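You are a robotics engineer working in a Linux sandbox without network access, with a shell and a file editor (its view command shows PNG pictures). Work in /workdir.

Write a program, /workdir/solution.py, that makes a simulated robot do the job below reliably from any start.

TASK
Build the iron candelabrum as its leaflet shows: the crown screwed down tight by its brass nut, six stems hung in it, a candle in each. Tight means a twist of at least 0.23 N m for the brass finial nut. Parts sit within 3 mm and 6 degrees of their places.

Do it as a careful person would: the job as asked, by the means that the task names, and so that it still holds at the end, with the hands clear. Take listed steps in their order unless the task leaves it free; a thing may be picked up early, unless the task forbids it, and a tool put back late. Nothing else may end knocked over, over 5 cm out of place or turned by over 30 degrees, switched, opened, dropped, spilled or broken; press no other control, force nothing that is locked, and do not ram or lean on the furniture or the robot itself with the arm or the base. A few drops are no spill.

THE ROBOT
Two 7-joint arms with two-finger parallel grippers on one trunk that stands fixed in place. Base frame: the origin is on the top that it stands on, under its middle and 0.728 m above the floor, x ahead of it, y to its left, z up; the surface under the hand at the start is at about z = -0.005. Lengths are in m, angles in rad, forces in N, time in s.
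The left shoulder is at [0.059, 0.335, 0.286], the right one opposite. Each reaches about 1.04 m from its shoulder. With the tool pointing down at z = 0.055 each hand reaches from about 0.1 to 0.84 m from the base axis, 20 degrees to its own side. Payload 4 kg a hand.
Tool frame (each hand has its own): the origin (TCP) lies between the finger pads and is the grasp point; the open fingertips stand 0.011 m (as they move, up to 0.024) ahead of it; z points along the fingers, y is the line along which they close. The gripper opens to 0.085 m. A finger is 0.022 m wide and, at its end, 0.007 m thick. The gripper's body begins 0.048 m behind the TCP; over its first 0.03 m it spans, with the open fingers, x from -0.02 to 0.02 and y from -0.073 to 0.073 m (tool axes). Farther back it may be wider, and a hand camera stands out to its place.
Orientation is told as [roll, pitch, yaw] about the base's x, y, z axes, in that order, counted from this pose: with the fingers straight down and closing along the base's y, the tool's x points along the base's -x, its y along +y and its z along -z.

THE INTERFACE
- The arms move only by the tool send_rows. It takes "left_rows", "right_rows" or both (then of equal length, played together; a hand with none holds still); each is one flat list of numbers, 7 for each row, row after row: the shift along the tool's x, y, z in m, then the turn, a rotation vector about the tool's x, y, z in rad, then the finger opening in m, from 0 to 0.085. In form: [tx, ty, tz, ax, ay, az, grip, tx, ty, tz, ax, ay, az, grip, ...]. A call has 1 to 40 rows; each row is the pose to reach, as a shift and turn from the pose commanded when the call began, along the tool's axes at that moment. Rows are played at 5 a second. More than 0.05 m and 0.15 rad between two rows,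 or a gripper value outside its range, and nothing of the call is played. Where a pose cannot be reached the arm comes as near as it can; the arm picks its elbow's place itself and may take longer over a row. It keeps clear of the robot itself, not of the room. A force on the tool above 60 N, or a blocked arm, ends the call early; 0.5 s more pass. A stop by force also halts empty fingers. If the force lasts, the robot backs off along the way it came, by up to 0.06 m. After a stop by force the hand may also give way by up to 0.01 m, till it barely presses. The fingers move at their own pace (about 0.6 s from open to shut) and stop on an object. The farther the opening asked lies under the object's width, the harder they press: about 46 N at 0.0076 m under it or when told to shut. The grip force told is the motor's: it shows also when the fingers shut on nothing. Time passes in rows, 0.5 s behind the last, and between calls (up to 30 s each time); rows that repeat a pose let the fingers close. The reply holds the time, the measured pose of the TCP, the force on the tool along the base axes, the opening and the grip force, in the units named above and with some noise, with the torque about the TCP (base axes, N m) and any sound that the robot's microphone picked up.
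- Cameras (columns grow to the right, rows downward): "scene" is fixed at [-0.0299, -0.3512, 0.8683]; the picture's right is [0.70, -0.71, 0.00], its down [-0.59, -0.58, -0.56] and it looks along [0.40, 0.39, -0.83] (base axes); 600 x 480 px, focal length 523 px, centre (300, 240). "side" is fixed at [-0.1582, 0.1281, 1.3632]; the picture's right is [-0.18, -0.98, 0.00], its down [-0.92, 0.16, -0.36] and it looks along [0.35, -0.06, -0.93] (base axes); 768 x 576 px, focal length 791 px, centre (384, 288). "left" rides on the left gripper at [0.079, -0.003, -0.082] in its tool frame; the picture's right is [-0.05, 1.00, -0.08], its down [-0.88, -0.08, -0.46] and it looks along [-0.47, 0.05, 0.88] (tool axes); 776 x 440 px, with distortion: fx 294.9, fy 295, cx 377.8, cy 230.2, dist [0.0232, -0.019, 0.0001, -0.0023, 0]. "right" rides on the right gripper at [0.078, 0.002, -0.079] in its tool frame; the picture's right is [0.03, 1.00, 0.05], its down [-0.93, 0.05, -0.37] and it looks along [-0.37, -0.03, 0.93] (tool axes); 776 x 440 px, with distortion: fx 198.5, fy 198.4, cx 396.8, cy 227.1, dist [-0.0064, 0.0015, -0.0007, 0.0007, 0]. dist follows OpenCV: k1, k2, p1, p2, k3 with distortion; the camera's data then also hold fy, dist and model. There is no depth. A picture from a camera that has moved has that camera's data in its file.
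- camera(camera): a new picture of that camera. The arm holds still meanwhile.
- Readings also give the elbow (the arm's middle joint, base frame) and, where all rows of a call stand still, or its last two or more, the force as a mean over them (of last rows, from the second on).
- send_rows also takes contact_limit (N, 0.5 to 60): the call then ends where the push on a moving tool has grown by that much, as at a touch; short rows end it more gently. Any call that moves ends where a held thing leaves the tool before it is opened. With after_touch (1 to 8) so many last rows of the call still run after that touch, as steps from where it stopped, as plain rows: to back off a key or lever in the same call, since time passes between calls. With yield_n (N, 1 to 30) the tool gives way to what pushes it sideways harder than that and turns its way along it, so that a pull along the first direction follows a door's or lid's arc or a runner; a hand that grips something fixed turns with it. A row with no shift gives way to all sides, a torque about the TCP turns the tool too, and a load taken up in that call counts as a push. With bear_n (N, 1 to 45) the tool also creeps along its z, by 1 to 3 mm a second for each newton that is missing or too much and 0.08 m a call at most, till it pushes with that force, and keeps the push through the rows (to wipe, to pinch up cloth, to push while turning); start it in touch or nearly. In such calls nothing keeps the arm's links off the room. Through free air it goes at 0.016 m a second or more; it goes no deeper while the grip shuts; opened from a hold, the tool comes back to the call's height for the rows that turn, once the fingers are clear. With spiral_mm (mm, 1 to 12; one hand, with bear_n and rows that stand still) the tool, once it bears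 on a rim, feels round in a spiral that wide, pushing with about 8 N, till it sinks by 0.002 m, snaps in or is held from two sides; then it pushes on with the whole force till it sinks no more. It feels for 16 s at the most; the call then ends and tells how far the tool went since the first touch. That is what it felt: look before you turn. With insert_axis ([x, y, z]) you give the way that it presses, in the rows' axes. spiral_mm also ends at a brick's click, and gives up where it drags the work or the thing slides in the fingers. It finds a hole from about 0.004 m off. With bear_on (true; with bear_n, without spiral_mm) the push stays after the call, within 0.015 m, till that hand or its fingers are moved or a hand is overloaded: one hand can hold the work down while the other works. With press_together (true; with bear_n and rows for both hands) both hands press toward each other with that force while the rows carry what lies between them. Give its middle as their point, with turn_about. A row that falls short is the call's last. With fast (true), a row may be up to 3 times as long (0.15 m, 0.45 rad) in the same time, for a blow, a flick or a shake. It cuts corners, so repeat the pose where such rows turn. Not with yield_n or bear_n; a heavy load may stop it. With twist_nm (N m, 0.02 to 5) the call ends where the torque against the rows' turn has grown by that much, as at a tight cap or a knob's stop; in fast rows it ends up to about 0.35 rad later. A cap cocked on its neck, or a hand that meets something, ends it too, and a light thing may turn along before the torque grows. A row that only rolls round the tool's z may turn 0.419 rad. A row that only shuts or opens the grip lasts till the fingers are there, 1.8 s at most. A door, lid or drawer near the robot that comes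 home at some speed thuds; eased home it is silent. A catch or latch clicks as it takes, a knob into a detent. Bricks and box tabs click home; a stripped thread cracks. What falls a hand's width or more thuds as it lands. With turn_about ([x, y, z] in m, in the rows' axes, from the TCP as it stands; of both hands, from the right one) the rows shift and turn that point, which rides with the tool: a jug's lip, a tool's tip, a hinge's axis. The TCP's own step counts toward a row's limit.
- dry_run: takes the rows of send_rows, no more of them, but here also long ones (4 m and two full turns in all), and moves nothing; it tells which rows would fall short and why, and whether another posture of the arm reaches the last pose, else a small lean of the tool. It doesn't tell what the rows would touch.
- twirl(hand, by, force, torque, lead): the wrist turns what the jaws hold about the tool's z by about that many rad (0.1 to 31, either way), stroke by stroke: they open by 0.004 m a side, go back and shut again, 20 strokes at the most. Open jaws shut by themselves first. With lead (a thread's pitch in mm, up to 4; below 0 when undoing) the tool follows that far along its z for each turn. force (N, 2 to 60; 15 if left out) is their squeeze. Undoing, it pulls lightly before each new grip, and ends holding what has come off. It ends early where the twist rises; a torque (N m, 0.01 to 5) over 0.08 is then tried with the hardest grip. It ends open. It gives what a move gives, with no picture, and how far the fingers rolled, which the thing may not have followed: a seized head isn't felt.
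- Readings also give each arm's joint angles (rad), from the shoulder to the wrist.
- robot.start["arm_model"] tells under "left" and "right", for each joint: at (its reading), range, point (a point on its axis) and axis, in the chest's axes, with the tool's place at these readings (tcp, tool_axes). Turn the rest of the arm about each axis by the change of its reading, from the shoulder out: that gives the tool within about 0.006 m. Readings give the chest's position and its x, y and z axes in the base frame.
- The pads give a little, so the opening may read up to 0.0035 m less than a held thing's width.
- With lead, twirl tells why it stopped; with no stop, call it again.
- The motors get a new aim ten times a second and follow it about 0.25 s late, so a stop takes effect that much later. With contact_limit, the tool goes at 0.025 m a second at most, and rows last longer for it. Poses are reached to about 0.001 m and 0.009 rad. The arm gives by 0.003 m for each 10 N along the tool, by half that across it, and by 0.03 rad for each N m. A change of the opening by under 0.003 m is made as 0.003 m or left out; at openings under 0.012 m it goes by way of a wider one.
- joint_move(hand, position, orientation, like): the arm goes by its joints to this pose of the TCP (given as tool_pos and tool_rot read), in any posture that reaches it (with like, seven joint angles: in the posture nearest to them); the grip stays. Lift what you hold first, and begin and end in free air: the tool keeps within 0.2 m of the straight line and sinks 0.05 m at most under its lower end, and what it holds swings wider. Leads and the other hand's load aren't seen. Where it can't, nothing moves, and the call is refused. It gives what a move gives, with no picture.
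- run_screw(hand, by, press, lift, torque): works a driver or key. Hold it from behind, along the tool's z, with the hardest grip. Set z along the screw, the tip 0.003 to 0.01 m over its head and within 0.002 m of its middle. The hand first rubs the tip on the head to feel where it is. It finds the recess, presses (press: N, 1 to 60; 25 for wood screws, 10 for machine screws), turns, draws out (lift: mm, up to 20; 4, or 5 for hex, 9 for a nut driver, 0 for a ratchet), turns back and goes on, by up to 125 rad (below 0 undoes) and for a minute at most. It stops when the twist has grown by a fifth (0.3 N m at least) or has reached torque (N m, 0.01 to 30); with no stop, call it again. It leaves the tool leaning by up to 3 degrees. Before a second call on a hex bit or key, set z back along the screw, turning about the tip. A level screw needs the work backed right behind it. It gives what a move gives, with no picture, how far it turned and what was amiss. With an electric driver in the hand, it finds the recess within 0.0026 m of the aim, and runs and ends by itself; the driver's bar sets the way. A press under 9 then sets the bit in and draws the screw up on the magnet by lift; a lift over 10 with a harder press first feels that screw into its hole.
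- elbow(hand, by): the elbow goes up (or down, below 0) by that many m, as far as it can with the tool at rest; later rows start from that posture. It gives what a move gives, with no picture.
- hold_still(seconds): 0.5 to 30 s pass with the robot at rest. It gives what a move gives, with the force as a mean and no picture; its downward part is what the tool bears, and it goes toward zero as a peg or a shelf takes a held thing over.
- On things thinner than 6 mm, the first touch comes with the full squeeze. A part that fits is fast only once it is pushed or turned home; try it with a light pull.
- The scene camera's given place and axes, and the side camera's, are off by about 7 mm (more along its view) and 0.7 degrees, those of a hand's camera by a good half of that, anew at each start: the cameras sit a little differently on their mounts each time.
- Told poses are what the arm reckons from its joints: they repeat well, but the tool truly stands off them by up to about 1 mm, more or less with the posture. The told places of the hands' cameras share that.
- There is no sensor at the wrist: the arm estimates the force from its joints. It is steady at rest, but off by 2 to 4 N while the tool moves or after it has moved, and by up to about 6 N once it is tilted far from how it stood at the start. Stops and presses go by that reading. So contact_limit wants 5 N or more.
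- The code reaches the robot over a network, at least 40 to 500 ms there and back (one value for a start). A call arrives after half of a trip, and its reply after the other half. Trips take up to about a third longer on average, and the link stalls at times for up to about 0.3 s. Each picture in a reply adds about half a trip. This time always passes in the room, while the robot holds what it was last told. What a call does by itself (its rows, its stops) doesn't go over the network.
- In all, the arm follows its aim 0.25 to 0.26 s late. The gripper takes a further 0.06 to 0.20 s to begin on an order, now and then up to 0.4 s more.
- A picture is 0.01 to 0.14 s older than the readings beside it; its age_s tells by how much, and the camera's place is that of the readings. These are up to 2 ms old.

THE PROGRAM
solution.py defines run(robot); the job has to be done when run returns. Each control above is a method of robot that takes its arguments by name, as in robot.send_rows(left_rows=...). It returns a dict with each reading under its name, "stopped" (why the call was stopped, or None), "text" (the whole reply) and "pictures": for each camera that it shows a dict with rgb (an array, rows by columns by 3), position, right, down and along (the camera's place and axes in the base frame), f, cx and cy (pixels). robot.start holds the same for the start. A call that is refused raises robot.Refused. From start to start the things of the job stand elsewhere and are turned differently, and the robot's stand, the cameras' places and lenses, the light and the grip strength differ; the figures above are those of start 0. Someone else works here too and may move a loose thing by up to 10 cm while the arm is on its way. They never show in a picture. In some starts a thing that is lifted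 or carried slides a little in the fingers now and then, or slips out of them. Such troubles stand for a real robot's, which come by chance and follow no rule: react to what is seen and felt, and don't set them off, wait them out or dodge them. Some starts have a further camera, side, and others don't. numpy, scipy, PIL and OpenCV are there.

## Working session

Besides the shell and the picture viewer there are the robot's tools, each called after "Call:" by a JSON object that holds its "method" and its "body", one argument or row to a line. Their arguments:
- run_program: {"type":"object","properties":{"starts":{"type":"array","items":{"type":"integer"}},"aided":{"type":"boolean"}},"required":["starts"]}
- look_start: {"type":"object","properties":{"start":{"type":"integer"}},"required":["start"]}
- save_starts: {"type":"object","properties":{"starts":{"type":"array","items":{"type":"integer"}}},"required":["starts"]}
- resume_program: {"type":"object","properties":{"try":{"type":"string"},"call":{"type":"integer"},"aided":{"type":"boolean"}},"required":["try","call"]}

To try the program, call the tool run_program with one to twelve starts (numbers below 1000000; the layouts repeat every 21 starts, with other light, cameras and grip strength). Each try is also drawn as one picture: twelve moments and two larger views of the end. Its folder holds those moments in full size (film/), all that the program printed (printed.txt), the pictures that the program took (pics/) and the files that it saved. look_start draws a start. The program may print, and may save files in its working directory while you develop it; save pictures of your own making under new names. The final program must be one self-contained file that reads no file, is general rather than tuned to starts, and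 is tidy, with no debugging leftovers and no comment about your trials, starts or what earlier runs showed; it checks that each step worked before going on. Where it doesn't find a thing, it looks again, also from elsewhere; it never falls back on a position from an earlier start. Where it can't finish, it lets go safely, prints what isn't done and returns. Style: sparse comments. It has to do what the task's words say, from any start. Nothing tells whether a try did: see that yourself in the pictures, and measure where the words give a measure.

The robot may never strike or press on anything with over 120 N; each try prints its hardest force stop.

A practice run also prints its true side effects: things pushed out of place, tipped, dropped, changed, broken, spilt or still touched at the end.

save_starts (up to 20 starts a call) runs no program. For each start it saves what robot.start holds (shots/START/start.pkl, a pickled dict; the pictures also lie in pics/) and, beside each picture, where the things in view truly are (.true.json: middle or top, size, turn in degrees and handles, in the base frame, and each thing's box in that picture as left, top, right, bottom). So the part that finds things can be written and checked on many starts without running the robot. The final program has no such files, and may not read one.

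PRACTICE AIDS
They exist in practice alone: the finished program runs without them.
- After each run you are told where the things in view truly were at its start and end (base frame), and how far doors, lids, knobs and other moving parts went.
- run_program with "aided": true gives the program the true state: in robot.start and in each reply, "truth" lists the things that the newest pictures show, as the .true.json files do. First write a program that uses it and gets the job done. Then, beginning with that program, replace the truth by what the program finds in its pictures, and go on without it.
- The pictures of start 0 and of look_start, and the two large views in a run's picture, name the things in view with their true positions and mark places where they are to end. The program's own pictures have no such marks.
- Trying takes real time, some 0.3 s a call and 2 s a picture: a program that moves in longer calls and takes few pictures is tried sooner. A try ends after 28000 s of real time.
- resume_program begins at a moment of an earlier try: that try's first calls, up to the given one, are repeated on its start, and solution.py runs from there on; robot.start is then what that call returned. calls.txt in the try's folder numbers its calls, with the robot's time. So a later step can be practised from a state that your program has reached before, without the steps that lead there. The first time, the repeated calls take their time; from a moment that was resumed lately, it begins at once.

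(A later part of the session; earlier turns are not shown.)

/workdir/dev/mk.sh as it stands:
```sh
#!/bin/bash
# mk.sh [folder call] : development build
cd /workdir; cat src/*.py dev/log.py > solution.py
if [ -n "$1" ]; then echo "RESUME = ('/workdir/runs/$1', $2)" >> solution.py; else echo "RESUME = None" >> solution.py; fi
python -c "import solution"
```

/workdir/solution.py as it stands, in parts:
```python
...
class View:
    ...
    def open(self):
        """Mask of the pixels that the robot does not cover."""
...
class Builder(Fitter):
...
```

Call:
{"method": "run_program", "body": {
  "starts": [1036,1037,1038,1039,1040,1041,1042,1043,1044,1045,1046,1047]
}}

```text
start 1036: the program ran to its end; ended at 1796 s after 734 calls; force stops 0; side effects: none; picture: runs/050_start1036/film.png
truly, at the start (base frame, m): candelabrum foot middle [0.224, -0.031, 0.064], turned 72.0 degrees; iron crown ring middle [0.256, 0.276, 0.007], turned 177.0 degrees; iron candle stem middle [0.281, -0.192, 0.061], turned -96.0 degrees; thin dinner candle middle [0.162, -0.14, 0.043], turned -96.0 degrees; iron candle stem middle [0.275, -0.258, 0.061], turned -96.0 degrees; thin dinner candle middle [0.158, -0.186, 0.043], turned -96.0 degrees; iron candle stem middle [0.268, -0.325, 0.061], turned -96.0 degrees; thin dinner candle middle [0.153, -0.232, 0.043], turned -96.0 degrees; iron candle stem middle [0.348, -0.199, 0.061], turned -96.0 degrees; thin dinner candle middle [0.148, -0.278, 0.043], turned -96.0 degrees; iron candle stem middle [0.456, -0.256, 0.01], turned -108.0 degrees; thin dinner candle middle [0.144, -0.325, 0.043], turned -96.0 degrees; iron candle stem middle [0.334, -0.332, 0.061], turned -96.0 degrees; thin dinner candle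 middle [0.139, -0.371, 0.043], turned -96.0 degrees; brass finial nut middle [0.088, 0.01, 0.009], turned -57.0 degrees; carafe middle [0.438, -0.448, 0.114], turned 106.0 degrees
truly, at the end (base frame, m): candelabrum foot middle [0.237, -0.011, 0.064], turned 73.0 degrees; iron crown ring middle [0.237, -0.011, 0.123], turned -150.0 degrees; iron candle stem middle [0.33, -0.064, 0.103], turned -83.0 degrees; thin dinner candle middle [0.237, -0.119, 0.179], turned -75.0 degrees; iron candle stem middle [0.238, -0.118, 0.103], turned -45.0 degrees; thin dinner candle middle [0.145, -0.065, 0.179], turned -105.0 degrees; iron candle stem middle [0.145, -0.065, 0.103], turned -135.0 degrees; thin dinner candle middle [0.33, -0.064, 0.179], turned -57.0 degrees; iron candle stem middle [0.33, 0.043, 0.103], turned -71.0 degrees; thin dinner candle middle [0.329, 0.043, 0.179], turned -89.0 degrees; iron candle stem middle [0.238, 0.096, 0.103], turned 143.0 degrees; thin dinner candle middle [0.145, 0.042, 0.179], turned -135.0 degrees; iron candle stem middle [0.145, 0.042, 0.103], turned -105.0 degrees; thin dinner candle middle [0.238, 0.096, 0.179], turned -90.0 degrees; brass finial nut middle [0.237, -0.011, 0.142], turned 154.0 degrees; opened syrah bottle middle [0.151, 0.511, 0.146], turned 14.0 degrees
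the fingers missed the nut
the fingers missed the nut
the fingers missed the nut
the fingers missed the nut
the fingers missed the nut
the fingers missed the nut
The candelabrum is built.

start 1037: the program ran to its end; ended at 1205 s after 494 calls; force stops 0; side effects: none; picture: runs/050_start1037/film.png
truly, at the start (base frame, m): candelabrum foot middle [0.342, 0.054, 0.07], turned -135.0 degrees; iron crown ring middle [0.415, 0.354, 0.008], turned -84.0 degrees; iron candle stem middle [0.43, -0.167, 0.067], turned -93.0 degrees; thin dinner candle middle [0.298, -0.117, 0.047], turned -93.0 degrees; iron candle stem middle [0.426, -0.239, 0.067], turned -93.0 degrees; thin dinner candle middle [0.295, -0.167, 0.047], turned -93.0 degrees; iron candle stem middle [0.422, -0.31, 0.067], turned -93.0 degrees; thin dinner candle middle [0.292, -0.217, 0.047], turned -93.0 degrees; iron candle stem middle [0.502, -0.171, 0.067], turned -93.0 degrees; thin dinner candle middle [0.289, -0.266, 0.047], turned -93.0 degrees; iron candle stem middle [0.498, -0.243, 0.067], turned -93.0 degrees; thin dinner candle middle [0.286, -0.316, 0.047], turned -93.0 degrees; iron candle stem middle [0.494, -0.315, 0.067], turned -93.0 degrees; thin dinner candle middle [0.283, -0.366, 0.047], turned -93.0 degrees; brass finial nut middle [0.136, 0.25, 0.01], turned 78.0 degrees; candelabrum leaflet middle [0.69, 0.104, 0.137], turned -94.0 degrees
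truly, at the end (base frame, m): candelabrum foot middle [0.342, 0.054, 0.07], turned -135.0 degrees; iron crown ring middle [0.342, 0.053, 0.133], turned -90.0 degrees; iron candle stem middle [0.343, -0.062, 0.112], turned -75.0 degrees; thin dinner candle middle [0.343, -0.062, 0.194], turned -90.0 degrees; iron candle stem middle [0.243, -0.004, 0.112], turned -50.0 degrees; thin dinner candle middle [0.442, -0.004, 0.194], turned -67.0 degrees; iron candle stem middle [0.242, 0.111, 0.112], turned -30.0 degrees; thin dinner candle middle [0.243, -0.004, 0.194], turned -75.0 degrees; iron candle stem middle [0.442, -0.004, 0.112], turned -105.0 degrees; thin dinner candle middle [0.442, 0.111, 0.194], turned -15.0 degrees; iron candle stem middle [0.441, 0.111, 0.112], turned -60.0 degrees; thin dinner candle middle [0.341, 0.167, 0.194], turned -98.0 degrees; iron candle stem middle [0.342, 0.168, 0.112], turned -83.0 degrees; thin dinner candle middle [0.243, 0.11, 0.194], turned -135.0 degrees; brass finial nut middle [0.342, 0.054, 0.154], turned 44.0 degrees; turned oak post middle [0.034, -0.609, 0.115], turned -93.0 degrees
the nut is not where it should be
The candelabrum is built.

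start 1038: the program ran to its end; ended at 1344 s after 523 calls; force stops 0; side effects: none; picture: runs/050_start1038/film.png
truly, at the start (base frame, m): candelabrum foot middle [0.323, 0.051, 0.066], turned -87.0 degrees; iron crown ring middle [0.258, 0.342, 0.006], turned 89.0 degrees; iron candle stem middle [0.293, -0.124, 0.064], turned -96.0 degrees; thin dinner candle middle [0.179, -0.07, 0.044], turned -96.0 degrees; iron candle stem middle [0.286, -0.194, 0.064], turned -96.0 degrees; thin dinner candle middle [0.174, -0.118, 0.044], turned -96.0 degrees; iron candle stem middle [0.279, -0.264, 0.064], turned -96.0 degrees; thin dinner candle middle [0.169, -0.167, 0.044], turned -96.0 degrees; iron candle stem middle [0.363, -0.131, 0.064], turned -96.0 degrees; thin dinner candle middle [0.164, -0.216, 0.044], turned -96.0 degrees; iron candle stem middle [0.489, -0.188, 0.01], turned -90.0 degrees; thin dinner candle middle [0.159, -0.264, 0.044], turned -96.0 degrees; iron candle stem middle [0.421, -0.262, 0.01], turned 176.0 degrees; thin dinner candle middle [0.154, -0.313, 0.044], turned -96.0 degrees; brass finial nut middle [0.131, 0.142, 0.008], turned 24.0 degrees; candelabrum leaflet middle [0.535, 0.089, 0.12], turned -95.0 degrees
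truly, at the end (base frame, m): candelabrum foot middle [0.323, 0.051, 0.066], turned -87.0 degrees; iron crown ring middle [0.323, 0.05, 0.129], turned 60.0 degrees; iron candle stem middle [0.267, -0.047, 0.108], turned -75.0 degrees; thin dinner candle middle [0.267, -0.047, 0.188], turned -77.0 degrees; iron candle stem middle [0.436, 0.05, 0.108], turned -30.0 degrees; thin dinner candle middle [0.379, -0.048, 0.188], turned -75.0 degrees; iron candle stem middle [0.267, 0.147, 0.108], turned -135.0 degrees; thin dinner candle middle [0.21, 0.05, 0.188], turned -75.0 degrees; iron candle stem middle [0.21, 0.05, 0.108], turned -75.0 degrees; thin dinner candle middle [0.436, 0.05, 0.188], turned -60.0 degrees; iron candle stem middle [0.38, 0.147, 0.108], turned 52.0 degrees; thin dinner candle middle [0.38, 0.147, 0.188], turned -45.0 degrees; iron candle stem middle [0.379, -0.048, 0.108], turned -10.0 degrees; thin dinner candle middle [0.268, 0.147, 0.188], turned -135.0 degrees; brass finial nut middle [0.323, 0.051, 0.149], turned 4.0 degrees; ice bucket middle [0.043, 0.602, 0.084], turned -153.0 degrees
the crown slipped out of the right hand
the stem is not where it should be
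The candelabrum is built.

start 1039: the program ran to its end; ended at 1278 s after 494 calls; force stops 0; side effects: none; picture: runs/050_start1039/film.png
truly, at the start (base frame, m): candelabrum foot middle [0.279, 0.087, 0.068], turned -114.0 degrees; iron crown ring middle [0.47, 0.404, 0.008], turned -21.0 degrees; iron candle stem middle [0.209, -0.097, 0.065], turned -134.0 degrees; thin dinner candle middle [0.153, 0.015, 0.046], turned -134.0 degrees; iron candle stem middle [0.161, -0.147, 0.065], turned -134.0 degrees; thin dinner candle middle [0.119, -0.019, 0.046], turned -134.0 degrees; iron candle stem middle [0.07, -0.153, 0.012], turned 104.0 degrees; thin dinner candle middle [0.086, -0.054, 0.046], turned -134.0 degrees; iron candle stem middle [0.31, -0.214, 0.012], turned 57.0 degrees; thin dinner candle middle [0.052, -0.089, 0.046], turned -134.0 degrees; iron candle stem middle [0.211, -0.195, 0.065], turned -134.0 degrees; thin dinner candle middle [0.018, -0.124, 0.046], turned -134.0 degrees; iron candle stem middle [0.162, -0.246, 0.065], turned -134.0 degrees; thin dinner candle middle [-0.016, -0.159, 0.046], turned -134.0 degrees; brass finial nut middle [0.257, 0.302, 0.01], turned 144.0 degrees; candelabrum leaflet middle [0.606, 0.045, 0.14], turned -134.0 degrees
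truly, at the end (base frame, m): candelabrum foot middle [0.279, 0.086, 0.068], turned -116.0 degrees; iron crown ring middle [0.279, 0.086, 0.129], turned -72.0 degrees; iron candle stem middle [0.313, -0.021, 0.109], turned -162.0 degrees; thin dinner candle middle [0.204, 0.003, 0.188], turned -132.0 degrees; iron candle stem middle [0.388, 0.062, 0.109], turned -87.0 degrees; thin dinner candle middle [0.313, -0.021, 0.188], turned -102.0 degrees; iron candle stem middle [0.354, 0.168, 0.109], turned -100.0 degrees; thin dinner candle middle [0.171, 0.11, 0.188], turned -132.0 degrees; iron candle stem middle [0.245, 0.192, 0.109], turned -33.0 degrees; thin dinner candle middle [0.388, 0.061, 0.189], turned -87.0 degrees; iron candle stem middle [0.204, 0.004, 0.109], turned -177.0 degrees; thin dinner candle middle [0.354, 0.168, 0.189], turned -73.0 degrees; iron candle stem middle [0.17, 0.11, 0.109], turned -147.0 degrees; thin dinner candle middle [0.245, 0.191, 0.188], turned -72.0 degrees; brass finial nut middle [0.279, 0.086, 0.15], turned 165.0 degrees
The candelabrum is built.

start 1040: the program ran to its end; ended at 1117 s after 493 calls; force stops 0; side effects: none; picture: runs/050_start1040/film.png
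truly, at the start (base frame, m): candelabrum foot middle [0.406, 0.197, 0.076], turned 166.0 degrees; iron crown ring middle [0.339, 0.449, 0.013], turned 179.0 degrees; iron candle stem middle [0.441, -0.077, 0.074], turned -93.0 degrees; thin dinner candle middle [0.296, -0.025, 0.053], turned -93.0 degrees; iron candle stem middle [0.437, -0.151, 0.074], turned -93.0 degrees; thin dinner candle middle [0.294, -0.076, 0.053], turned -93.0 degrees; iron candle stem middle [0.433, -0.224, 0.074], turned -93.0 degrees; thin dinner candle middle [0.291, -0.127, 0.053], turned -93.0 degrees; iron candle stem middle [0.615, -0.067, 0.018], turned -21.0 degrees; thin dinner candle middle [0.288, -0.178, 0.053], turned -93.0 degrees; iron candle stem middle [0.511, -0.155, 0.074], turned -93.0 degrees; thin dinner candle middle [0.285, -0.229, 0.053], turned -93.0 degrees; iron candle stem middle [0.607, -0.259, 0.018], turned 163.0 degrees; thin dinner candle middle [0.282, -0.28, 0.053], turned -93.0 degrees; brass finial nut middle [0.196, 0.252, 0.015], turned -49.0 degrees; candelabrum leaflet middle [0.65, 0.229, 0.133], turned -100.0 degrees
truly, at the end (base frame, m): candelabrum foot middle [0.406, 0.197, 0.076], turned 166.0 degrees; iron crown ring middle [0.406, 0.198, 0.141], turned 170.0 degrees; iron candle stem middle [0.522, 0.176, 0.12], turned -55.0 degrees; thin dinner candle middle [0.331, 0.106, 0.204], turned -70.0 degrees; iron candle stem middle [0.482, 0.287, 0.12], turned 5.0 degrees; thin dinner candle middle [0.447, 0.087, 0.204], turned -70.0 degrees; iron candle stem middle [0.33, 0.107, 0.12], turned -55.0 degrees; thin dinner candle middle [0.522, 0.176, 0.204], turned -55.0 degrees; iron candle stem middle [0.447, 0.087, 0.12], turned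 -84.0 degrees; thin dinner candle middle [0.483, 0.287, 0.204], turned -40.0 degrees; iron candle stem middle [0.291, 0.218, 0.12], turned -100.0 degrees; thin dinner candle middle [0.366, 0.308, 0.204], turned -40.0 degrees; iron candle stem middle [0.366, 0.308, 0.12], turned 134.0 degrees; thin dinner candle middle [0.291, 0.218, 0.204], turned -100.0 degrees; brass finial nut middle [0.406, 0.197, 0.163], turned 174.0 degrees; turned oak post middle [0.077, -0.574, 0.074], turned -93.0 degrees
the stem is not where it should be
The candelabrum is built.

start 1041: the program ran to its end; ended at 1364 s after 567 calls; force stops 0; side effects: none; picture: runs/050_start1041/film.png
truly, at the start (base frame, m): candelabrum foot middle [0.292, -0.113, 0.065], turned -88.0 degrees; iron crown ring middle [0.206, 0.161, 0.008], turned -177.0 degrees; iron candle stem middle [0.406, -0.299, 0.062], turned -88.0 degrees; thin dinner candle middle [0.277, -0.263, 0.044], turned -88.0 degrees; iron candle stem middle [0.408, -0.366, 0.062], turned -88.0 degrees; thin dinner candle middle [0.279, -0.309, 0.044], turned -88.0 degrees; iron candle stem middle [0.333, -0.478, 0.023], turned -130.0 degrees; thin dinner candle middle [0.28, -0.356, 0.044], turned -88.0 degrees; iron candle stem middle [0.567, -0.304, 0.011], turned 28.0 degrees; thin dinner candle middle [0.282, -0.403, 0.044], turned -88.0 degrees; iron candle stem middle [0.475, -0.363, 0.062], turned -88.0 degrees; thin dinner candle middle [0.211, -0.419, 0.004], turned -118.0 degrees; iron candle stem middle [0.477, -0.431, 0.062], turned -88.0 degrees; thin dinner candle middle [0.284, -0.501, 0.045], turned -88.0 degrees; brass finial nut middle [0.322, 0.01, 0.009], turned -26.0 degrees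; candelabrum leaflet middle [0.544, 0.019, 0.122], turned -81.0 degrees
truly, at the end (base frame, m): candelabrum foot middle [0.292, -0.113, 0.065], turned -88.0 degrees; iron crown ring middle [0.292, -0.113, 0.124], turned 180.0 degrees; iron candle stem middle [0.4, -0.113, 0.104], turned -75.0 degrees; thin dinner candle middle [0.346, -0.207, 0.181], turned -75.0 degrees; iron candle stem middle [0.346, -0.021, 0.104], turned -15.0 degrees; thin dinner candle middle [0.239, -0.207, 0.181], turned -99.0 degrees; iron candle stem middle [0.185, -0.113, 0.104], turned -15.0 degrees; thin dinner candle middle [0.4, -0.113, 0.181], turned -45.0 degrees; iron candle stem middle [0.346, -0.207, 0.104], turned -163.0 degrees; thin dinner candle middle [0.346, -0.021, 0.181], turned -15.0 degrees; iron candle stem middle [0.238, -0.02, 0.104], turned 8.0 degrees; thin dinner candle middle [0.185, -0.113, 0.181], turned 81.0 degrees; iron candle stem middle [0.239, -0.206, 0.104], turned -105.0 degrees; thin dinner candle middle [0.238, -0.019, 0.181], turned 37.0 degrees; brass finial nut middle [0.292, -0.113, 0.144], turned 103.0 degrees; oak stave middle [0.198, 0.61, 0.087], turned -88.0 degrees
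the nut slipped out of the right hand
The candelabrum is built.

start 1042: the program ran to its end; ended at 1079 s after 464 calls; force stops 0; side effects: none; picture: runs/050_start1042/film.png
truly, at the start (base frame, m): candelabrum foot middle [0.431, -0.167, 0.077], turned -111.0 degrees; iron crown ring middle [0.255, 0.094, 0.013], turned 112.0 degrees; iron candle stem middle [0.45, -0.412, 0.074], turned -87.0 degrees; thin dinner candle middle [0.314, -0.375, 0.053], turned -87.0 degrees; iron candle stem middle [0.454, -0.486, 0.074], turned -87.0 degrees; thin dinner candle middle [0.317, -0.427, 0.053], turned -87.0 degrees; iron candle stem middle [0.459, -0.561, 0.074], turned -87.0 degrees; thin dinner candle middle [0.319, -0.479, 0.053], turned -87.0 degrees; iron candle stem middle [0.525, -0.408, 0.074], turned -87.0 degrees; thin dinner candle middle [0.322, -0.53, 0.053], turned -87.0 degrees; iron candle stem middle [0.529, -0.482, 0.074], turned -87.0 degrees; thin dinner candle middle [0.325, -0.582, 0.053], turned -87.0 degrees; iron candle stem middle [0.635, -0.554, 0.017], turned 23.0 degrees; thin dinner candle middle [0.328, -0.634, 0.053], turned -87.0 degrees; brass finial nut middle [0.168, -0.194, 0.015], turned 121.0 degrees; opened syrah bottle middle [0.151, -0.582, 0.168], turned 62.0 degrees
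truly, at the end (base frame, m): candelabrum foot middle [0.431, -0.167, 0.077], turned -112.0 degrees; iron crown ring middle [0.432, -0.167, 0.143], turned 90.0 degrees; iron candle stem middle [0.535, -0.227, 0.121], turned -75.0 degrees; thin dinner candle middle [0.432, -0.287, 0.206], turned -66.0 degrees; iron candle stem middle [0.327, -0.226, 0.121], turned -45.0 degrees; thin dinner candle middle [0.534, -0.227, 0.206], turned -60.0 degrees; iron candle stem middle [0.431, -0.047, 0.121], turned -45.0 degrees; thin dinner candle middle [0.328, -0.226, 0.206], turned -30.0 degrees; iron candle stem middle [0.535, -0.107, 0.121], turned -75.0 degrees; thin dinner candle middle [0.329, -0.107, 0.206], turned -15.0 degrees; iron candle stem middle [0.432, -0.287, 0.121], turned -60.0 degrees; thin dinner candle middle [0.535, -0.107, 0.206], turned -60.0 degrees; iron candle stem middle [0.329, -0.107, 0.121], turned 67.0 degrees; thin dinner candle middle [0.432, -0.047, 0.206], turned 0.0 degrees; brass finial nut middle [0.431, -0.167, 0.164], turned 54.0 degrees; opened syrah bottle middle [0.151, -0.582, 0.168], turned 62.0 degrees
the stem is not where it should be
The candelabrum is built.

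start 1043: the program ran to its end; ended at 1243 s after 480 calls; force stops 0; side effects: none; picture: runs/050_start1043/film.png
truly, at the start (base frame, m): candelabrum foot middle [0.335, 0.074, 0.065], turned 8.0 degrees; iron crown ring middle [0.334, 0.434, 0.006], turned -74.0 degrees; iron candle stem middle [0.343, -0.075, 0.062], turned -94.0 degrees; thin dinner candle middle [0.216, -0.026, 0.043], turned -94.0 degrees; iron candle stem middle [0.338, -0.143, 0.062], turned -94.0 degrees; thin dinner candle middle [0.212, -0.073, 0.043], turned -94.0 degrees; iron candle stem middle [0.334, -0.212, 0.062], turned -94.0 degrees; thin dinner candle middle [0.209, -0.121, 0.043], turned -94.0 degrees; iron candle stem middle [0.411, -0.079, 0.062], turned -94.0 degrees; thin dinner candle middle [0.206, -0.169, 0.043], turned -94.0 degrees; iron candle stem middle [0.502, -0.143, 0.01], turned -124.0 degrees; thin dinner candle middle [0.203, -0.216, 0.043], turned -94.0 degrees; iron candle stem middle [0.476, -0.23, 0.01], turned 122.0 degrees; thin dinner candle middle [0.2, -0.264, 0.043], turned -94.0 degrees; brass finial nut middle [0.123, 0.232, 0.008], turned -52.0 degrees; candelabrum leaflet middle [0.579, 0.26, 0.119], turned -94.0 degrees
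truly, at the end (base frame, m): candelabrum foot middle [0.335, 0.074, 0.065], turned 8.0 degrees; iron crown ring middle [0.336, 0.074, 0.125], turned -110.0 degrees; iron candle stem middle [0.227, 0.055, 0.105], turned -80.0 degrees; thin dinner candle middle [0.227, 0.055, 0.183], turned -80.0 degrees; iron candle stem middle [0.444, 0.093, 0.105], turned -20.0 degrees; thin dinner candle middle [0.298, -0.029, 0.183], turned -80.0 degrees; iron candle stem middle [0.298, -0.029, 0.105], turned -80.0 degrees; thin dinner candle middle [0.407, -0.01, 0.183], turned -65.0 degrees; iron candle stem middle [0.266, 0.158, 0.105], turned -65.0 degrees; thin dinner candle middle [0.444, 0.093, 0.183], turned -50.0 degrees; iron candle stem middle [0.374, 0.176, 0.105], turned -140.0 degrees; thin dinner candle middle [0.373, 0.177, 0.183], turned -80.0 degrees; iron candle stem middle [0.407, -0.01, 0.105], turned -153.0 degrees; thin dinner candle middle [0.266, 0.158, 0.183], turned -65.0 degrees; brass finial nut middle [0.335, 0.074, 0.145], turned 29.0 degrees; turned oak post middle [-0.045, -0.617, 0.063], turned -94.0 degrees
the stem is not where it should be
The candelabrum is built.

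start 1044: the simulator could not run this start; take another

start 1045: the program ran to its end; ended at 1227 s after 494 calls; force stops 0; side effects: none; picture: runs/050_start1045/film.png
truly, at the start (base frame, m): candelabrum foot middle [0.272, 0.213, 0.069], turned -20.0 degrees; iron crown ring middle [0.334, 0.452, 0.011], turned -84.0 degrees; iron candle stem middle [0.349, -0.081, 0.066], turned -88.0 degrees; thin dinner candle middle [0.222, -0.045, 0.047], turned -88.0 degrees; iron candle stem middle [0.351, -0.149, 0.066], turned -88.0 degrees; thin dinner candle middle [0.223, -0.093, 0.047], turned -88.0 degrees; iron candle stem middle [0.353, -0.218, 0.066], turned -88.0 degrees; thin dinner candle middle [0.225, -0.14, 0.047], turned -88.0 degrees; iron candle stem middle [0.417, -0.079, 0.066], turned -88.0 degrees; thin dinner candle middle [0.226, -0.187, 0.047], turned -88.0 degrees; iron candle stem middle [0.419, -0.147, 0.066], turned -88.0 degrees; thin dinner candle middle [0.228, -0.235, 0.047], turned -88.0 degrees; iron candle stem middle [0.505, -0.214, 0.014], turned 176.0 degrees; thin dinner candle middle [0.23, -0.282, 0.047], turned -88.0 degrees; brass finial nut middle [0.145, 0.383, 0.012], turned 37.0 degrees; candelabrum leaflet middle [0.558, 0.084, 0.127], turned -89.0 degrees
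truly, at the end (base frame, m): candelabrum foot middle [0.272, 0.213, 0.069], turned -20.0 degrees; iron crown ring middle [0.272, 0.212, 0.129], turned -110.0 degrees; iron candle stem middle [0.379, 0.231, 0.109], turned -20.0 degrees; thin dinner candle middle [0.235, 0.109, 0.187], turned -65.0 degrees; iron candle stem middle [0.235, 0.109, 0.109], turned -80.0 degrees; thin dinner candle middle [0.342, 0.128, 0.187], turned -49.0 degrees; iron candle stem middle [0.342, 0.128, 0.109], turned -50.0 degrees; thin dinner candle middle [0.379, 0.231, 0.187], turned -35.0 degrees; iron candle stem middle [0.202, 0.295, 0.109], turned -95.0 degrees; thin dinner candle middle [0.309, 0.314, 0.187], turned -20.0 degrees; iron candle stem middle [0.164, 0.193, 0.109], turned 10.0 degrees; thin dinner candle middle [0.164, 0.193, 0.187], turned -125.0 degrees; iron candle stem middle [0.309, 0.314, 0.109], turned 156.0 degrees; thin dinner candle middle [0.203, 0.295, 0.187], turned 85.0 degrees; brass finial nut middle [0.272, 0.213, 0.149], turned 15.0 degrees; turned oak post middle [0.025, -0.586, 0.066], turned -88.0 degrees
the stem is not where it should be
The candelabrum is built.

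start 1046: the program ran to its end; ended at 1165 s after 460 calls; force stops 0; side effects: none; picture: runs/050_start1046/film.png
truly, at the start (base frame, m): candelabrum foot middle [0.468, 0.014, 0.071], turned 161.0 degrees; iron crown ring middle [0.407, 0.33, 0.011], turned -94.0 degrees; iron candle stem middle [0.431, -0.112, 0.068], turned -94.0 degrees; thin dinner candle middle [0.304, -0.061, 0.049], turned -94.0 degrees; iron candle stem middle [0.284, -0.181, 0.029], turned -75.0 degrees; thin dinner candle middle [0.301, -0.11, 0.049], turned -94.0 degrees; iron candle stem middle [0.422, -0.251, 0.068], turned -94.0 degrees; thin dinner candle middle [0.297, -0.158, 0.049], turned -94.0 degrees; iron candle stem middle [0.5, -0.116, 0.068], turned -94.0 degrees; thin dinner candle middle [0.21, -0.235, 0.008], turned 134.0 degrees; iron candle stem middle [0.496, -0.186, 0.068], turned -94.0 degrees; thin dinner candle middle [0.291, -0.255, 0.049], turned -94.0 degrees; iron candle stem middle [0.491, -0.255, 0.068], turned -94.0 degrees; thin dinner candle middle [0.288, -0.303, 0.049], turned -94.0 degrees; brass finial nut middle [0.216, 0.259, 0.013], turned -107.0 degrees; candelabrum leaflet middle [0.663, 0.129, 0.117], turned -93.0 degrees
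truly, at the end (base frame, m): candelabrum foot middle [0.471, 0.037, 0.071], turned 161.0 degrees; iron crown ring middle [0.471, 0.037, 0.133], turned -120.0 degrees; iron candle stem middle [0.528, 0.133, 0.112], turned -75.0 degrees; thin dinner candle middle [0.36, 0.036, 0.192], turned -75.0 degrees; iron candle stem middle [0.36, 0.037, 0.112], turned 31.0 degrees; thin dinner candle middle [0.416, -0.06, 0.192], turned -75.0 degrees; iron candle stem middle [0.416, 0.133, 0.112], turned -15.0 degrees; thin dinner candle middle [0.527, -0.06, 0.192], turned -75.0 degrees; iron candle stem middle [0.582, 0.036, 0.112], turned -105.0 degrees; thin dinner candle middle [0.416, 0.132, 0.192], turned -170.0 degrees; iron candle stem middle [0.416, -0.06, 0.112], turned -76.0 degrees; thin dinner candle middle [0.582, 0.036, 0.192], turned -60.0 degrees; iron candle stem middle [0.527, -0.06, 0.112], turned -45.0 degrees; thin dinner candle middle [0.528, 0.133, 0.192], turned -76.0 degrees; brass finial nut middle [0.471, 0.037, 0.153], turned 144.0 degrees; turned oak post middle [0.095, -0.618, 0.03], turned -94.0 degrees
The candelabrum is built.

start 1047: the program ran to its end; ended at 1462 s after 638 calls; force stops 0; side effects: none; picture: runs/050_start1047/film.png
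truly, at the start (base frame, m): candelabrum foot middle [0.411, -0.174, 0.065], turned 82.0 degrees; iron crown ring middle [0.255, 0.111, 0.008], turned 121.0 degrees; iron candle stem middle [0.441, -0.346, 0.062], turned -85.0 degrees; thin dinner candle middle [0.315, -0.317, 0.044], turned -85.0 degrees; iron candle stem middle [0.446, -0.413, 0.062], turned -85.0 degrees; thin dinner candle middle [0.319, -0.363, 0.044], turned -85.0 degrees; iron candle stem middle [0.452, -0.479, 0.062], turned -85.0 degrees; thin dinner candle middle [0.323, -0.409, 0.044], turned -85.0 degrees; iron candle stem middle [0.507, -0.341, 0.062], turned -85.0 degrees; thin dinner candle middle [0.327, -0.455, 0.044], turned -85.0 degrees; iron candle stem middle [0.563, -0.385, 0.012], turned 154.0 degrees; thin dinner candle middle [0.331, -0.501, 0.044], turned -85.0 degrees; iron candle stem middle [0.577, -0.459, 0.012], turned -35.0 degrees; thin dinner candle middle [0.334, -0.547, 0.044], turned -85.0 degrees; brass finial nut middle [0.235, -0.14, 0.01], turned -15.0 degrees; candelabrum leaflet middle [0.596, -0.056, 0.131], turned -87.0 degrees
truly, at the end (base frame, m): candelabrum foot middle [0.412, -0.174, 0.065], turned 82.0 degrees; iron crown ring middle [0.412, -0.174, 0.123], turned 120.0 degrees; iron candle stem middle [0.519, -0.175, 0.104], turned -60.0 degrees; thin dinner candle middle [0.466, -0.082, 0.18], turned -45.0 degrees; iron candle stem middle [0.36, -0.082, 0.104], turned -60.0 degrees; thin dinner candle middle [0.467, -0.267, 0.18], turned -75.0 degrees; iron candle stem middle [0.36, -0.266, 0.104], turned -90.0 degrees; thin dinner candle middle [0.52, -0.175, 0.18], turned -57.0 degrees; iron candle stem middle [0.466, -0.082, 0.104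], turned -45.0 degrees; thin dinner candle middle [0.36, -0.267, 0.18], turned -45.0 degrees; iron candle stem middle [0.307, -0.175, 0.104], turned 130.0 degrees; thin dinner candle middle [0.307, -0.175, 0.18], turned -23.0 degrees; iron candle stem middle [0.466, -0.266, 0.104], turned 37.0 degrees; thin dinner candle middle [0.36, -0.082, 0.18], turned 0.0 degrees; brass finial nut middle [0.412, -0.174, 0.143], turned 80.0 degrees; oak stave middle [0.19, 0.55, 0.093], turned -85.0 degrees
the nut slipped out of the right hand
the nut slipped out of the left hand
the nut slipped out of the right hand
the stem slipped out of the right hand
the stem is not where it should be
The candelabrum is built.
```

```bash
cd /workdir; cat src/*.py | cmp - solution.py && cmp solution.py runs/050_start1047/solution.py && cp solution.py final_v4.py && echo same; python - <<'E'
import json,glob,numpy as np,cv2
L=[]
for f in sorted(glob.glob('runs/050_start1036/pics/*.json'),key=lambda f:int(f.split('/')[-1].split('_')[0])):
    j=json.load(open(f)); p=np.array(j['position'])
    if p[2]<0.2 and np.hypot(p[0]-.09,p[1]-.01)<0.26: L.append((f,p))
print([(f.split('/')[-1][:5],np.round(p,2).tolist()) for f,p in L])
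ims=[]
for f,p in [L[k] for k in np.linspace(0,min(len(L),18)-1,9).astype(int)]:
    im=cv2.imread(f[:-4]+'png'); im=(255*(im/255.)**.7).astype(np.uint8); im=cv2.resize(im,(560,318))
    cv2.putText(im,f.split('/')[-1][:-5],(5,20),0,0.6,(255,255,255),2); ims.append(im)
cv2.imwrite('v/m1036.png',np.vstack([np.hstack(ims[i:i+3]) for i in range(0,9,3)]))
E
```

```text
same
[('118_r', [0.14, 0.11, 0.16]), ('120_r', [0.12, 0.1, 0.13]), ('154_l', [0.14, 0.1, 0.18]), ('156_l', [0.12, 0.1, 0.14]), ('187_r', [0.13, 0.16, 0.14]), ('189_r', [0.11, 0.14, 0.11]), ('218_r', [0.13, 0.07, 0.2]), ('220_r', [0.11, 0.07, 0.16]), ('269_r', [0.06, 0.18, 0.14]), ('271_r', [0.06, 0.16, 0.1]), ('317_r', [0.08, 0.19, 0.14]), ('320_r', [0.07, 0.16, 0.11]), ('358_r', [0.08, 0.19, 0.14]), ('360_r', [0.06, 0.18, 0.11]), ('371_r', [0.1, 0.18, 0.2]), ('373_r', [0.1, 0.19, 0.16]), ('398_r', [0.13, 0.06, 0.2]), ('401_r', [0.13, 0.06, 0.18]), ('636_l', [0.12, -0.2, 0.19])]
```

View /workdir/v/m1036.png

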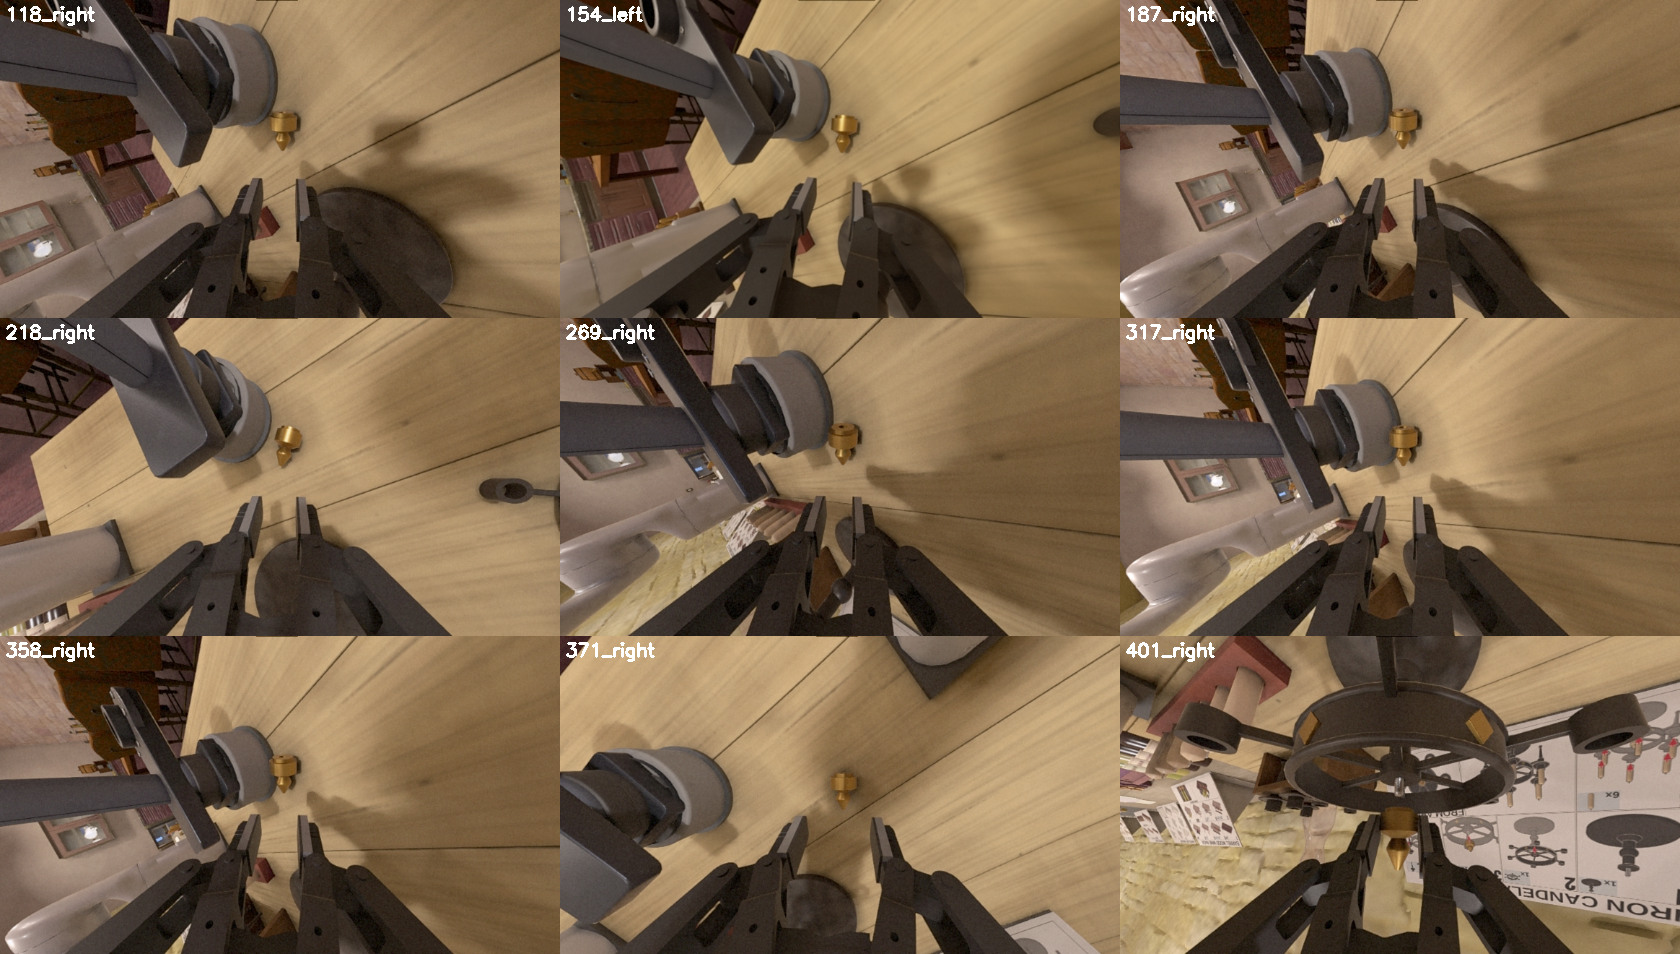

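View /workdir/runs/050_start1047/film.png

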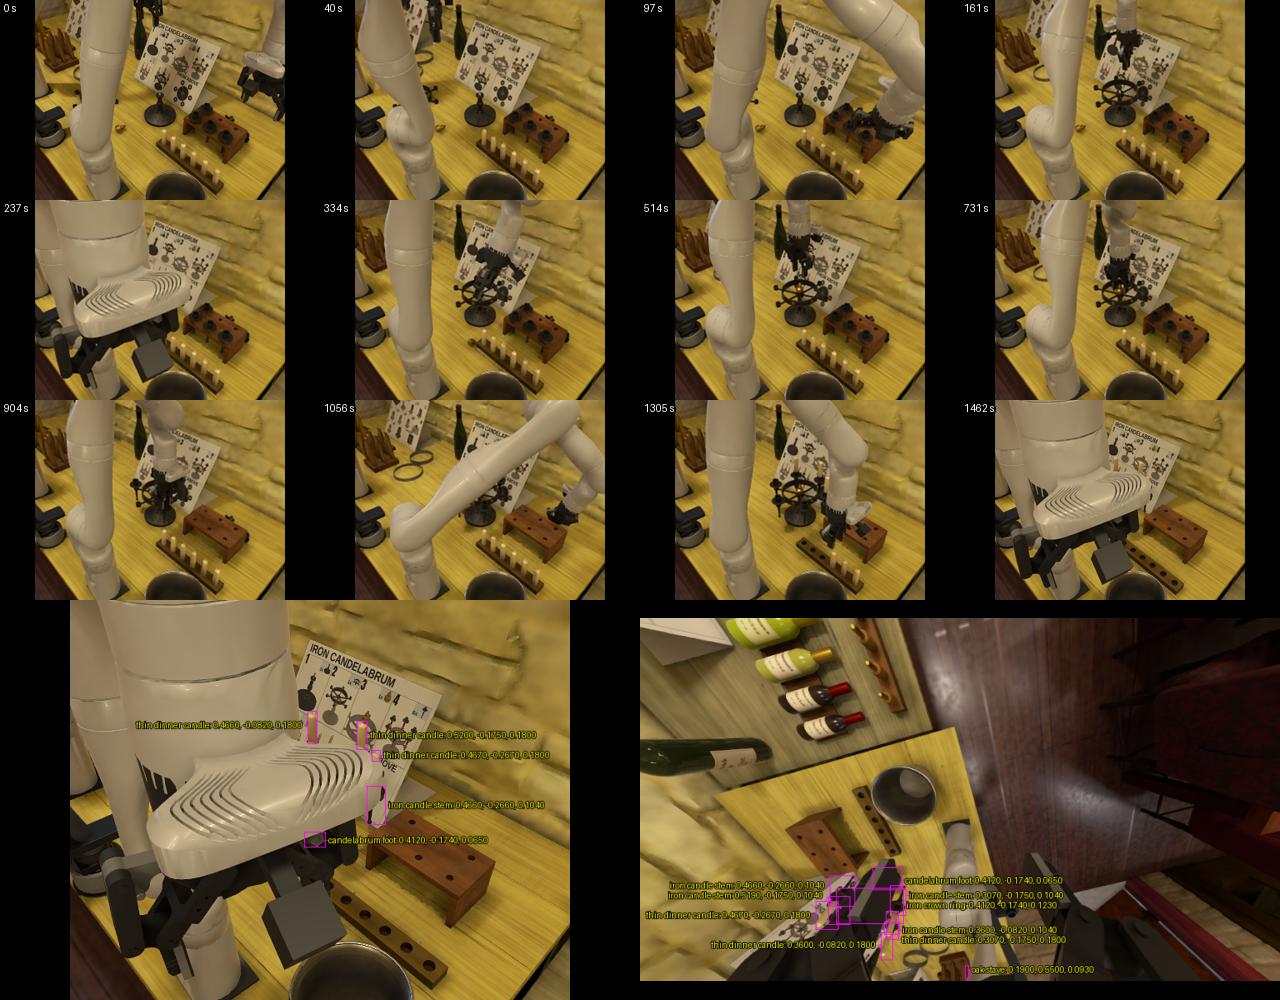

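```bash
cd /workdir && dev/mk.sh && cat >> solution.py <<'E'
Builder.screw_down = lambda s: (_ for _ in ()).throw(SystemError('stop'))
E
grep -n -B1 -A8 "^MAST_BALLS" src/15_hand.py; sed -n '/^def grips_for/,/^def /p;/^def odd_grips/,/^def /p' src/72_grips.py
```

```text
71-                         (0.058, 0.025, -0.158, 0.025), (0.058, -0.025, -0.158, 0.025)])
72:MAST_BALLS = np.vstack([beads((0, 0, 0), (0, 0, 0.08), 0.05),
73-                        beads((0.055, -0.012, 0.096), (0.055, 0.012, 0.096), 0.025), beads((0.03, 0, 0.1), (-0.09, 0, 0.11), 0.038),
74-                        beads((-0.02, 0, 0.15), (-0.166, 0, 0.736), 0.025), beads((-0.166, 0, 0.736), (-0.18, 0, 0.93), 0.05),
75-                        beads((-0.1, -0.07, 0.83), (-0.1, 0.07, 0.83), 0.065)])
76-BALL_SKIN = unit([v for v in itertools.product((-1, 0, 1), repeat=3) if any(v)])
77-
78-
79-def arm_balls(places):
80-    """Balls along the upper arm (the first eight) and the forearm, from the places of the joints."""
def grips_for(shape, size):
    tilts = range(0, 91, 15)
    if shape is FOOT:
        return round_grips(0.0346 * size, 0.107 * size, [0], 0)
    if shape is CROWN:
        out = heading(np.pi / 6)
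        return pinches((RING_RADIUS * out + 0.005 * EZ) * size, -EZ, out, 0.003)
    if shape is NUT:
        width, deepest = 0.0308 * size, 0.0154 * size - 0.003
        return (round_grips(width, 0.004, [0], 0) + round_grips(width, 0.0025, tilts[2:], deepest)
                + round_grips(width, 0.0045, (110, 130), deepest, 1, False))
    if shape is CANDLE:
        deepest = 0.00965 * size - 0.0028
        return (round_grips(0.0193 * size, 0.057 * size, tilts[:3], 0.012) + round_grips(0.0193 * size, 0.048 * size, tilts[3:], deepest)
                + [grip for floor in (0.004, 0.03) for grip in round_grips(0.0193 * size, floor, (60, 90, 115, 140), deepest, 1, False)])
    return (round_grips(0.0253 * size, CUP_FLOOR * size + 0.003, tilts, 0.013)
            + [grip for floor in (0.012, 0.045)
               for grip in round_grips(0.01 * size, floor * size, (60, 75, 90, 110, 135), 0.006, 3 - 50 * floor, False)]
            + pinches((0.0152 * EX + 0.0868 * EZ) * size, -EX, EZ, 0.005, 2, False))


def eye_grips(size):
def odd_grips(thing, room, rng, by_rim):
    """The roomiest of many shallow, slanting and skewed pinches, across a part or on its pan's rim: good enough to drag it."""
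    points, radii = thing.points(), norm(thing.shape.points[:, :2]) * thing.size
    heights = (CUP_FLOOR * thing.size,) * 2 if by_rim else (0.002, thing.shape.points[:, 2].max())
    depths = (-0.02 * thing.size, -0.011 * thing.size) if by_rim else (0.001, 0.006)
    low, high = np.array([heights, (-1.25, 1.25), (-1.25, 1.25), (-0.5, 0.5), (-0.008, 0.008), depths, (-1, 1)]).T
    wrist = beads((0, 0, -0.32), (0, 0, -0.39), 0.047)

    def rate(numbers):
        height, x, y, skew, aside, past, side = numbers
        ahead = -rot((x, y, 0))[:, 2]
        across = rot(ahead * (skew + by_rim * np.pi / 2)) @ unit(np.cross(thing.axis, ahead)) * (1 if side > 0 else -1)
        R = np.stack([np.cross(across, ahead), across, ahead], 1)
        local = (points - thing.at(height)) @ R - (aside, 0, past)
        inside = (abs(local[:, 0]) < 0.009) & (abs(local[:, 2] + 0.018) < 0.018)
        swept = local[(abs(local[:, 0]) < 0.013) & (local[:, 2] < 0.002), 1]
        bite, width = -local[inside, 2].min(initial=0), 0.004 if by_rim else 2 * radii[inside].max(initial=0)
        if not (bite > 0.005 and width < 0.034 and -0.002 < np.ptp(swept) - width < 0.014):
            return np.inf, numbers, None
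        tool = pose(R, thing.at(height) + R @ (aside, (swept.min() + swept.max()) / 2, past - fingertip(width)))
        swivel = np.arccos(abs(across @ thing.axis)) if by_rim else abs(skew)
        cost = 6 * swivel + 150 * abs(aside) + 300 * max(0.011 - bite if by_rim else 0.006 - past, 0)
        grip = Grip(inverse(level_frame(thing)) @ tool, width, cost, False, max(np.ptp(swept) - width - 0.003, 0))
        gaps = room(placed(tool, np.vstack([hand_with(width + grip.play + SNUG), wrist]))[:, None])
        return cost + 600 * np.maximum(0.005 - gaps, 0).sum(), numbers, grip

    found, score = [], operator.itemgetter(0)
    for slant, turn in itertools.product((0.6, 1.1), np.arange(10) * np.pi / 5):
        trials = rng.uniform(low, high, (120, 7))
        trials[:, 1:3] = 0.2 * trials[:, 1:3] + slant * heading(turn)[:2]
        best = min(map(rate, trials), key=score)
        for spread in np.linspace(0.1, 0.01, 200) if best[2] else ():
            best = min(best, rate(np.clip(rng.normal(best[1], spread * (high - low)), low, high)), key=score)
        found.append(best[2])
    return list(filter(None, found))


@dataclass(eq=False)
class Site:
    """A pose at which a part is taken or put, and the free ways out of it, each a cost and a list of shifts."""
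    thing: Thing
    ways: list
    cost: float = 0.0
    carrier: Thing = None

    def stances(self, grip):
        count = 6 if self.thing.shape is CROWN else 24
        return level_frame(self.thing) @ np.array([pose(rot(EZ * 2 * np.pi * k / count)) for k in range(count)]) @ grip.tool


def along_way(shifts, step):
```

Call:
{"method": "run_program", "body": {
  "starts": [1036],
  "aided": true
}}

```text
start 1036: the program ran to its end; ended at 416 s after 186 calls; force stops 0; side effects: none; picture: runs/051_start1036/film.png
truly, at the start (base frame, m): candelabrum foot middle [0.224, -0.031, 0.064], turned 72.0 degrees; iron crown ring middle [0.256, 0.276, 0.007], turned 177.0 degrees; iron candle stem middle [0.281, -0.192, 0.061], turned -96.0 degrees; thin dinner candle middle [0.162, -0.14, 0.043], turned -96.0 degrees; iron candle stem middle [0.275, -0.258, 0.061], turned -96.0 degrees; thin dinner candle middle [0.158, -0.186, 0.043], turned -96.0 degrees; iron candle stem middle [0.268, -0.325, 0.061], turned -96.0 degrees; thin dinner candle middle [0.153, -0.232, 0.043], turned -96.0 degrees; iron candle stem middle [0.348, -0.199, 0.061], turned -96.0 degrees; thin dinner candle middle [0.148, -0.278, 0.043], turned -96.0 degrees; iron candle stem middle [0.456, -0.256, 0.01], turned -108.0 degrees; thin dinner candle middle [0.144, -0.325, 0.043], turned -96.0 degrees; iron candle stem middle [0.334, -0.332, 0.061], turned -96.0 degrees; thin dinner candle middle [0.139, -0.371, 0.043], turned -96.0 degrees; brass finial nut middle [0.088, 0.01, 0.009], turned -57.0 degrees; carafe middle [0.438, -0.448, 0.114], turned 106.0 degrees
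truly, at the end (base frame, m): candelabrum foot middle [0.239, -0.013, 0.064], turned 72.0 degrees; iron crown ring middle [0.239, -0.013, 0.123], turned -150.0 degrees; iron candle stem middle [0.281, -0.192, 0.061], turned -96.0 degrees; thin dinner candle middle [0.162, -0.14, 0.043], turned -96.0 degrees; iron candle stem middle [0.275, -0.258, 0.061], turned -96.0 degrees; thin dinner candle middle [0.158, -0.186, 0.043], turned -96.0 degrees; iron candle stem middle [0.268, -0.325, 0.061], turned -96.0 degrees; thin dinner candle middle [0.153, -0.232, 0.043], turned -96.0 degrees; iron candle stem middle [0.348, -0.199, 0.061], turned -96.0 degrees; thin dinner candle middle [0.148, -0.278, 0.043], turned -96.0 degrees; iron candle stem middle [0.456, -0.256, 0.01], turned -108.0 degrees; thin dinner candle middle [0.144, -0.325, 0.043], turned -96.0 degrees; iron candle stem middle [0.334, -0.332, 0.061], turned -96.0 degrees; thin dinner candle middle [0.139, -0.371, 0.043], turned -96.0 degrees; brass finial nut middle [0.239, -0.013, 0.15], turned -45.0 degrees; candelabrum leaflet middle [0.485, 0.04, 0.125], turned -96.0 degrees
```

```bash
cd /workdir && cp final_v4.py solution.py; d=$(ls -d runs/*_start1036 | tail -1); echo $d; grep -v "^ *#[0-9]* joint\|ROUTE" $d/printed.txt | grep -A9 "GRASP nut" | cut -c1-150 | head -50; grep -c missed $d/printed.txt
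```

```text
runs/051_start1036
 GRASP nut [73.7 26.0 8.8] t90.1 right cost -0.2 lean 31 w6/19 way [36.6 114.3 3.0]
    #83 send_ r t189 [14.7 -595.7 455.5] F [-1. -0. -1.] w19.2
 SLOW jump by 0.9
   see nut [74.0 26.1 8.7] t89.9 moved [0.4 0.1 -0.1] m0.48 n1   TRUE [-0.4 0.1 0.3] t90
    #92 send_ r t214 [129.9 3.5 53.3] F [ 1. -1.  1.] w19.2 contact_limit=8
   see nut [73.8 25.9 8.7] t89.8 moved [-0.2 -0.2 -0.0] m0.50 n2   TRUE [-0.2 0.3 0.3] t90
    #94 send_ r t216 [114.1 -6.1 24.8] F [-1. -1.  0.] w19.2 contact_limit=8
    #95 send_ r t218 [114.3 -6.2 25.0] F [-1. -1.  1.] w0.0
    #96 send_ r t219 [114.3 -6.2 24.9] F [-1. -1.  1.] w18.9
the fingers missed the nut
--
 GRASP nut [69.3 32.8 8.8] t89.9 left cost 15.4 lean 44 w30/40 way [42.0 -42.9 3.0]
    #116 send_ l t266 [14.5 595.5 455.9] F [ 1.  0. -0.] w39.5
   see nut [69.1 32.7 8.8] t90.0 moved [-0.2 -0.1 -0.0] m0.47 n1   TRUE [0.0 1.0 0.2] t90
    #125 send_ l t292 [104.1 -3.6 44.7] F [2. 1. 2.] w39.5 contact_limit=8
   see nut [69.2 32.8 8.7] t90.0 moved [0.1 0.1 -0.0] m0.50 n2   TRUE [-0.1 0.9 0.3] t90
    #127 send_ l t294 [87.7 12.8 22.3] F [1. 0. 2.] w39.5 contact_limit=8
    #128 send_ l t296 [87.8 12.7 22.3] F [1. 0. 2.] w29.0
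    #129 send_ l t299 [129.6 -30.2 24.8] F [ 1.  2. -1.] w29.0 contact_limit=15
    #130 send_ l t305 [129.8 -29.9 135.7] F [-0.  2. -1.] w29.0 contact_limit=15
 LAY nut [112.9 137.6 -6.1] t0.0 left cost 6.3 lean 45 w29/40 way [0.0 0.0 60.0]
--
 GRASP nut [111.8 137.4 -6.0] t0.0 right cost 1.2 lean 0 w30/48 way [0.0 0.0 110.0]
    #168 send_ r t387 [310.1 -12.8 213.2] F [ 0. -2. -2.] w47.9
   see nut [112.2 137.4 -6.0] t0.0 moved [0.4 0.1 0.0] m0.42 n1   TRUE [-0.2 0.6 -0.6] t0
    #172 send_ r t393 [112.8 137.6 56.0] F [-0. -2.  1.] w47.9 contact_limit=8
   see nut [112.3 137.5 -6.1] t0.0 moved [0.2 0.1 -0.1] m0.46 n2   TRUE [-0.3 0.5 -0.6] t0
    #174 send_ r t396 [112.7 137.1 21.8] F [-2. -1.  0.] w47.9 contact_limit=8
    #175 send_ r t398 [112.7 137.2 21.9] F [-1. -1.  0.] w29.7
    #176 send_ r t403 [112.9 137.6 131.5] F [-1. -1. -5.] w29.7 contact_limit=15
 INSERT nut [238.6 -12.6 128.5] t0.0 right cost 1.4 lean 0 w30/48 way [0.0 -0.0 9.6]
   held nut [239.0 -12.6 164.3] t0.1 slid [0.1 -0.1 -0.0] m 0.49 0.50 0.49  TRUE [-0.1 -0.4 -0.9] t0
1
```

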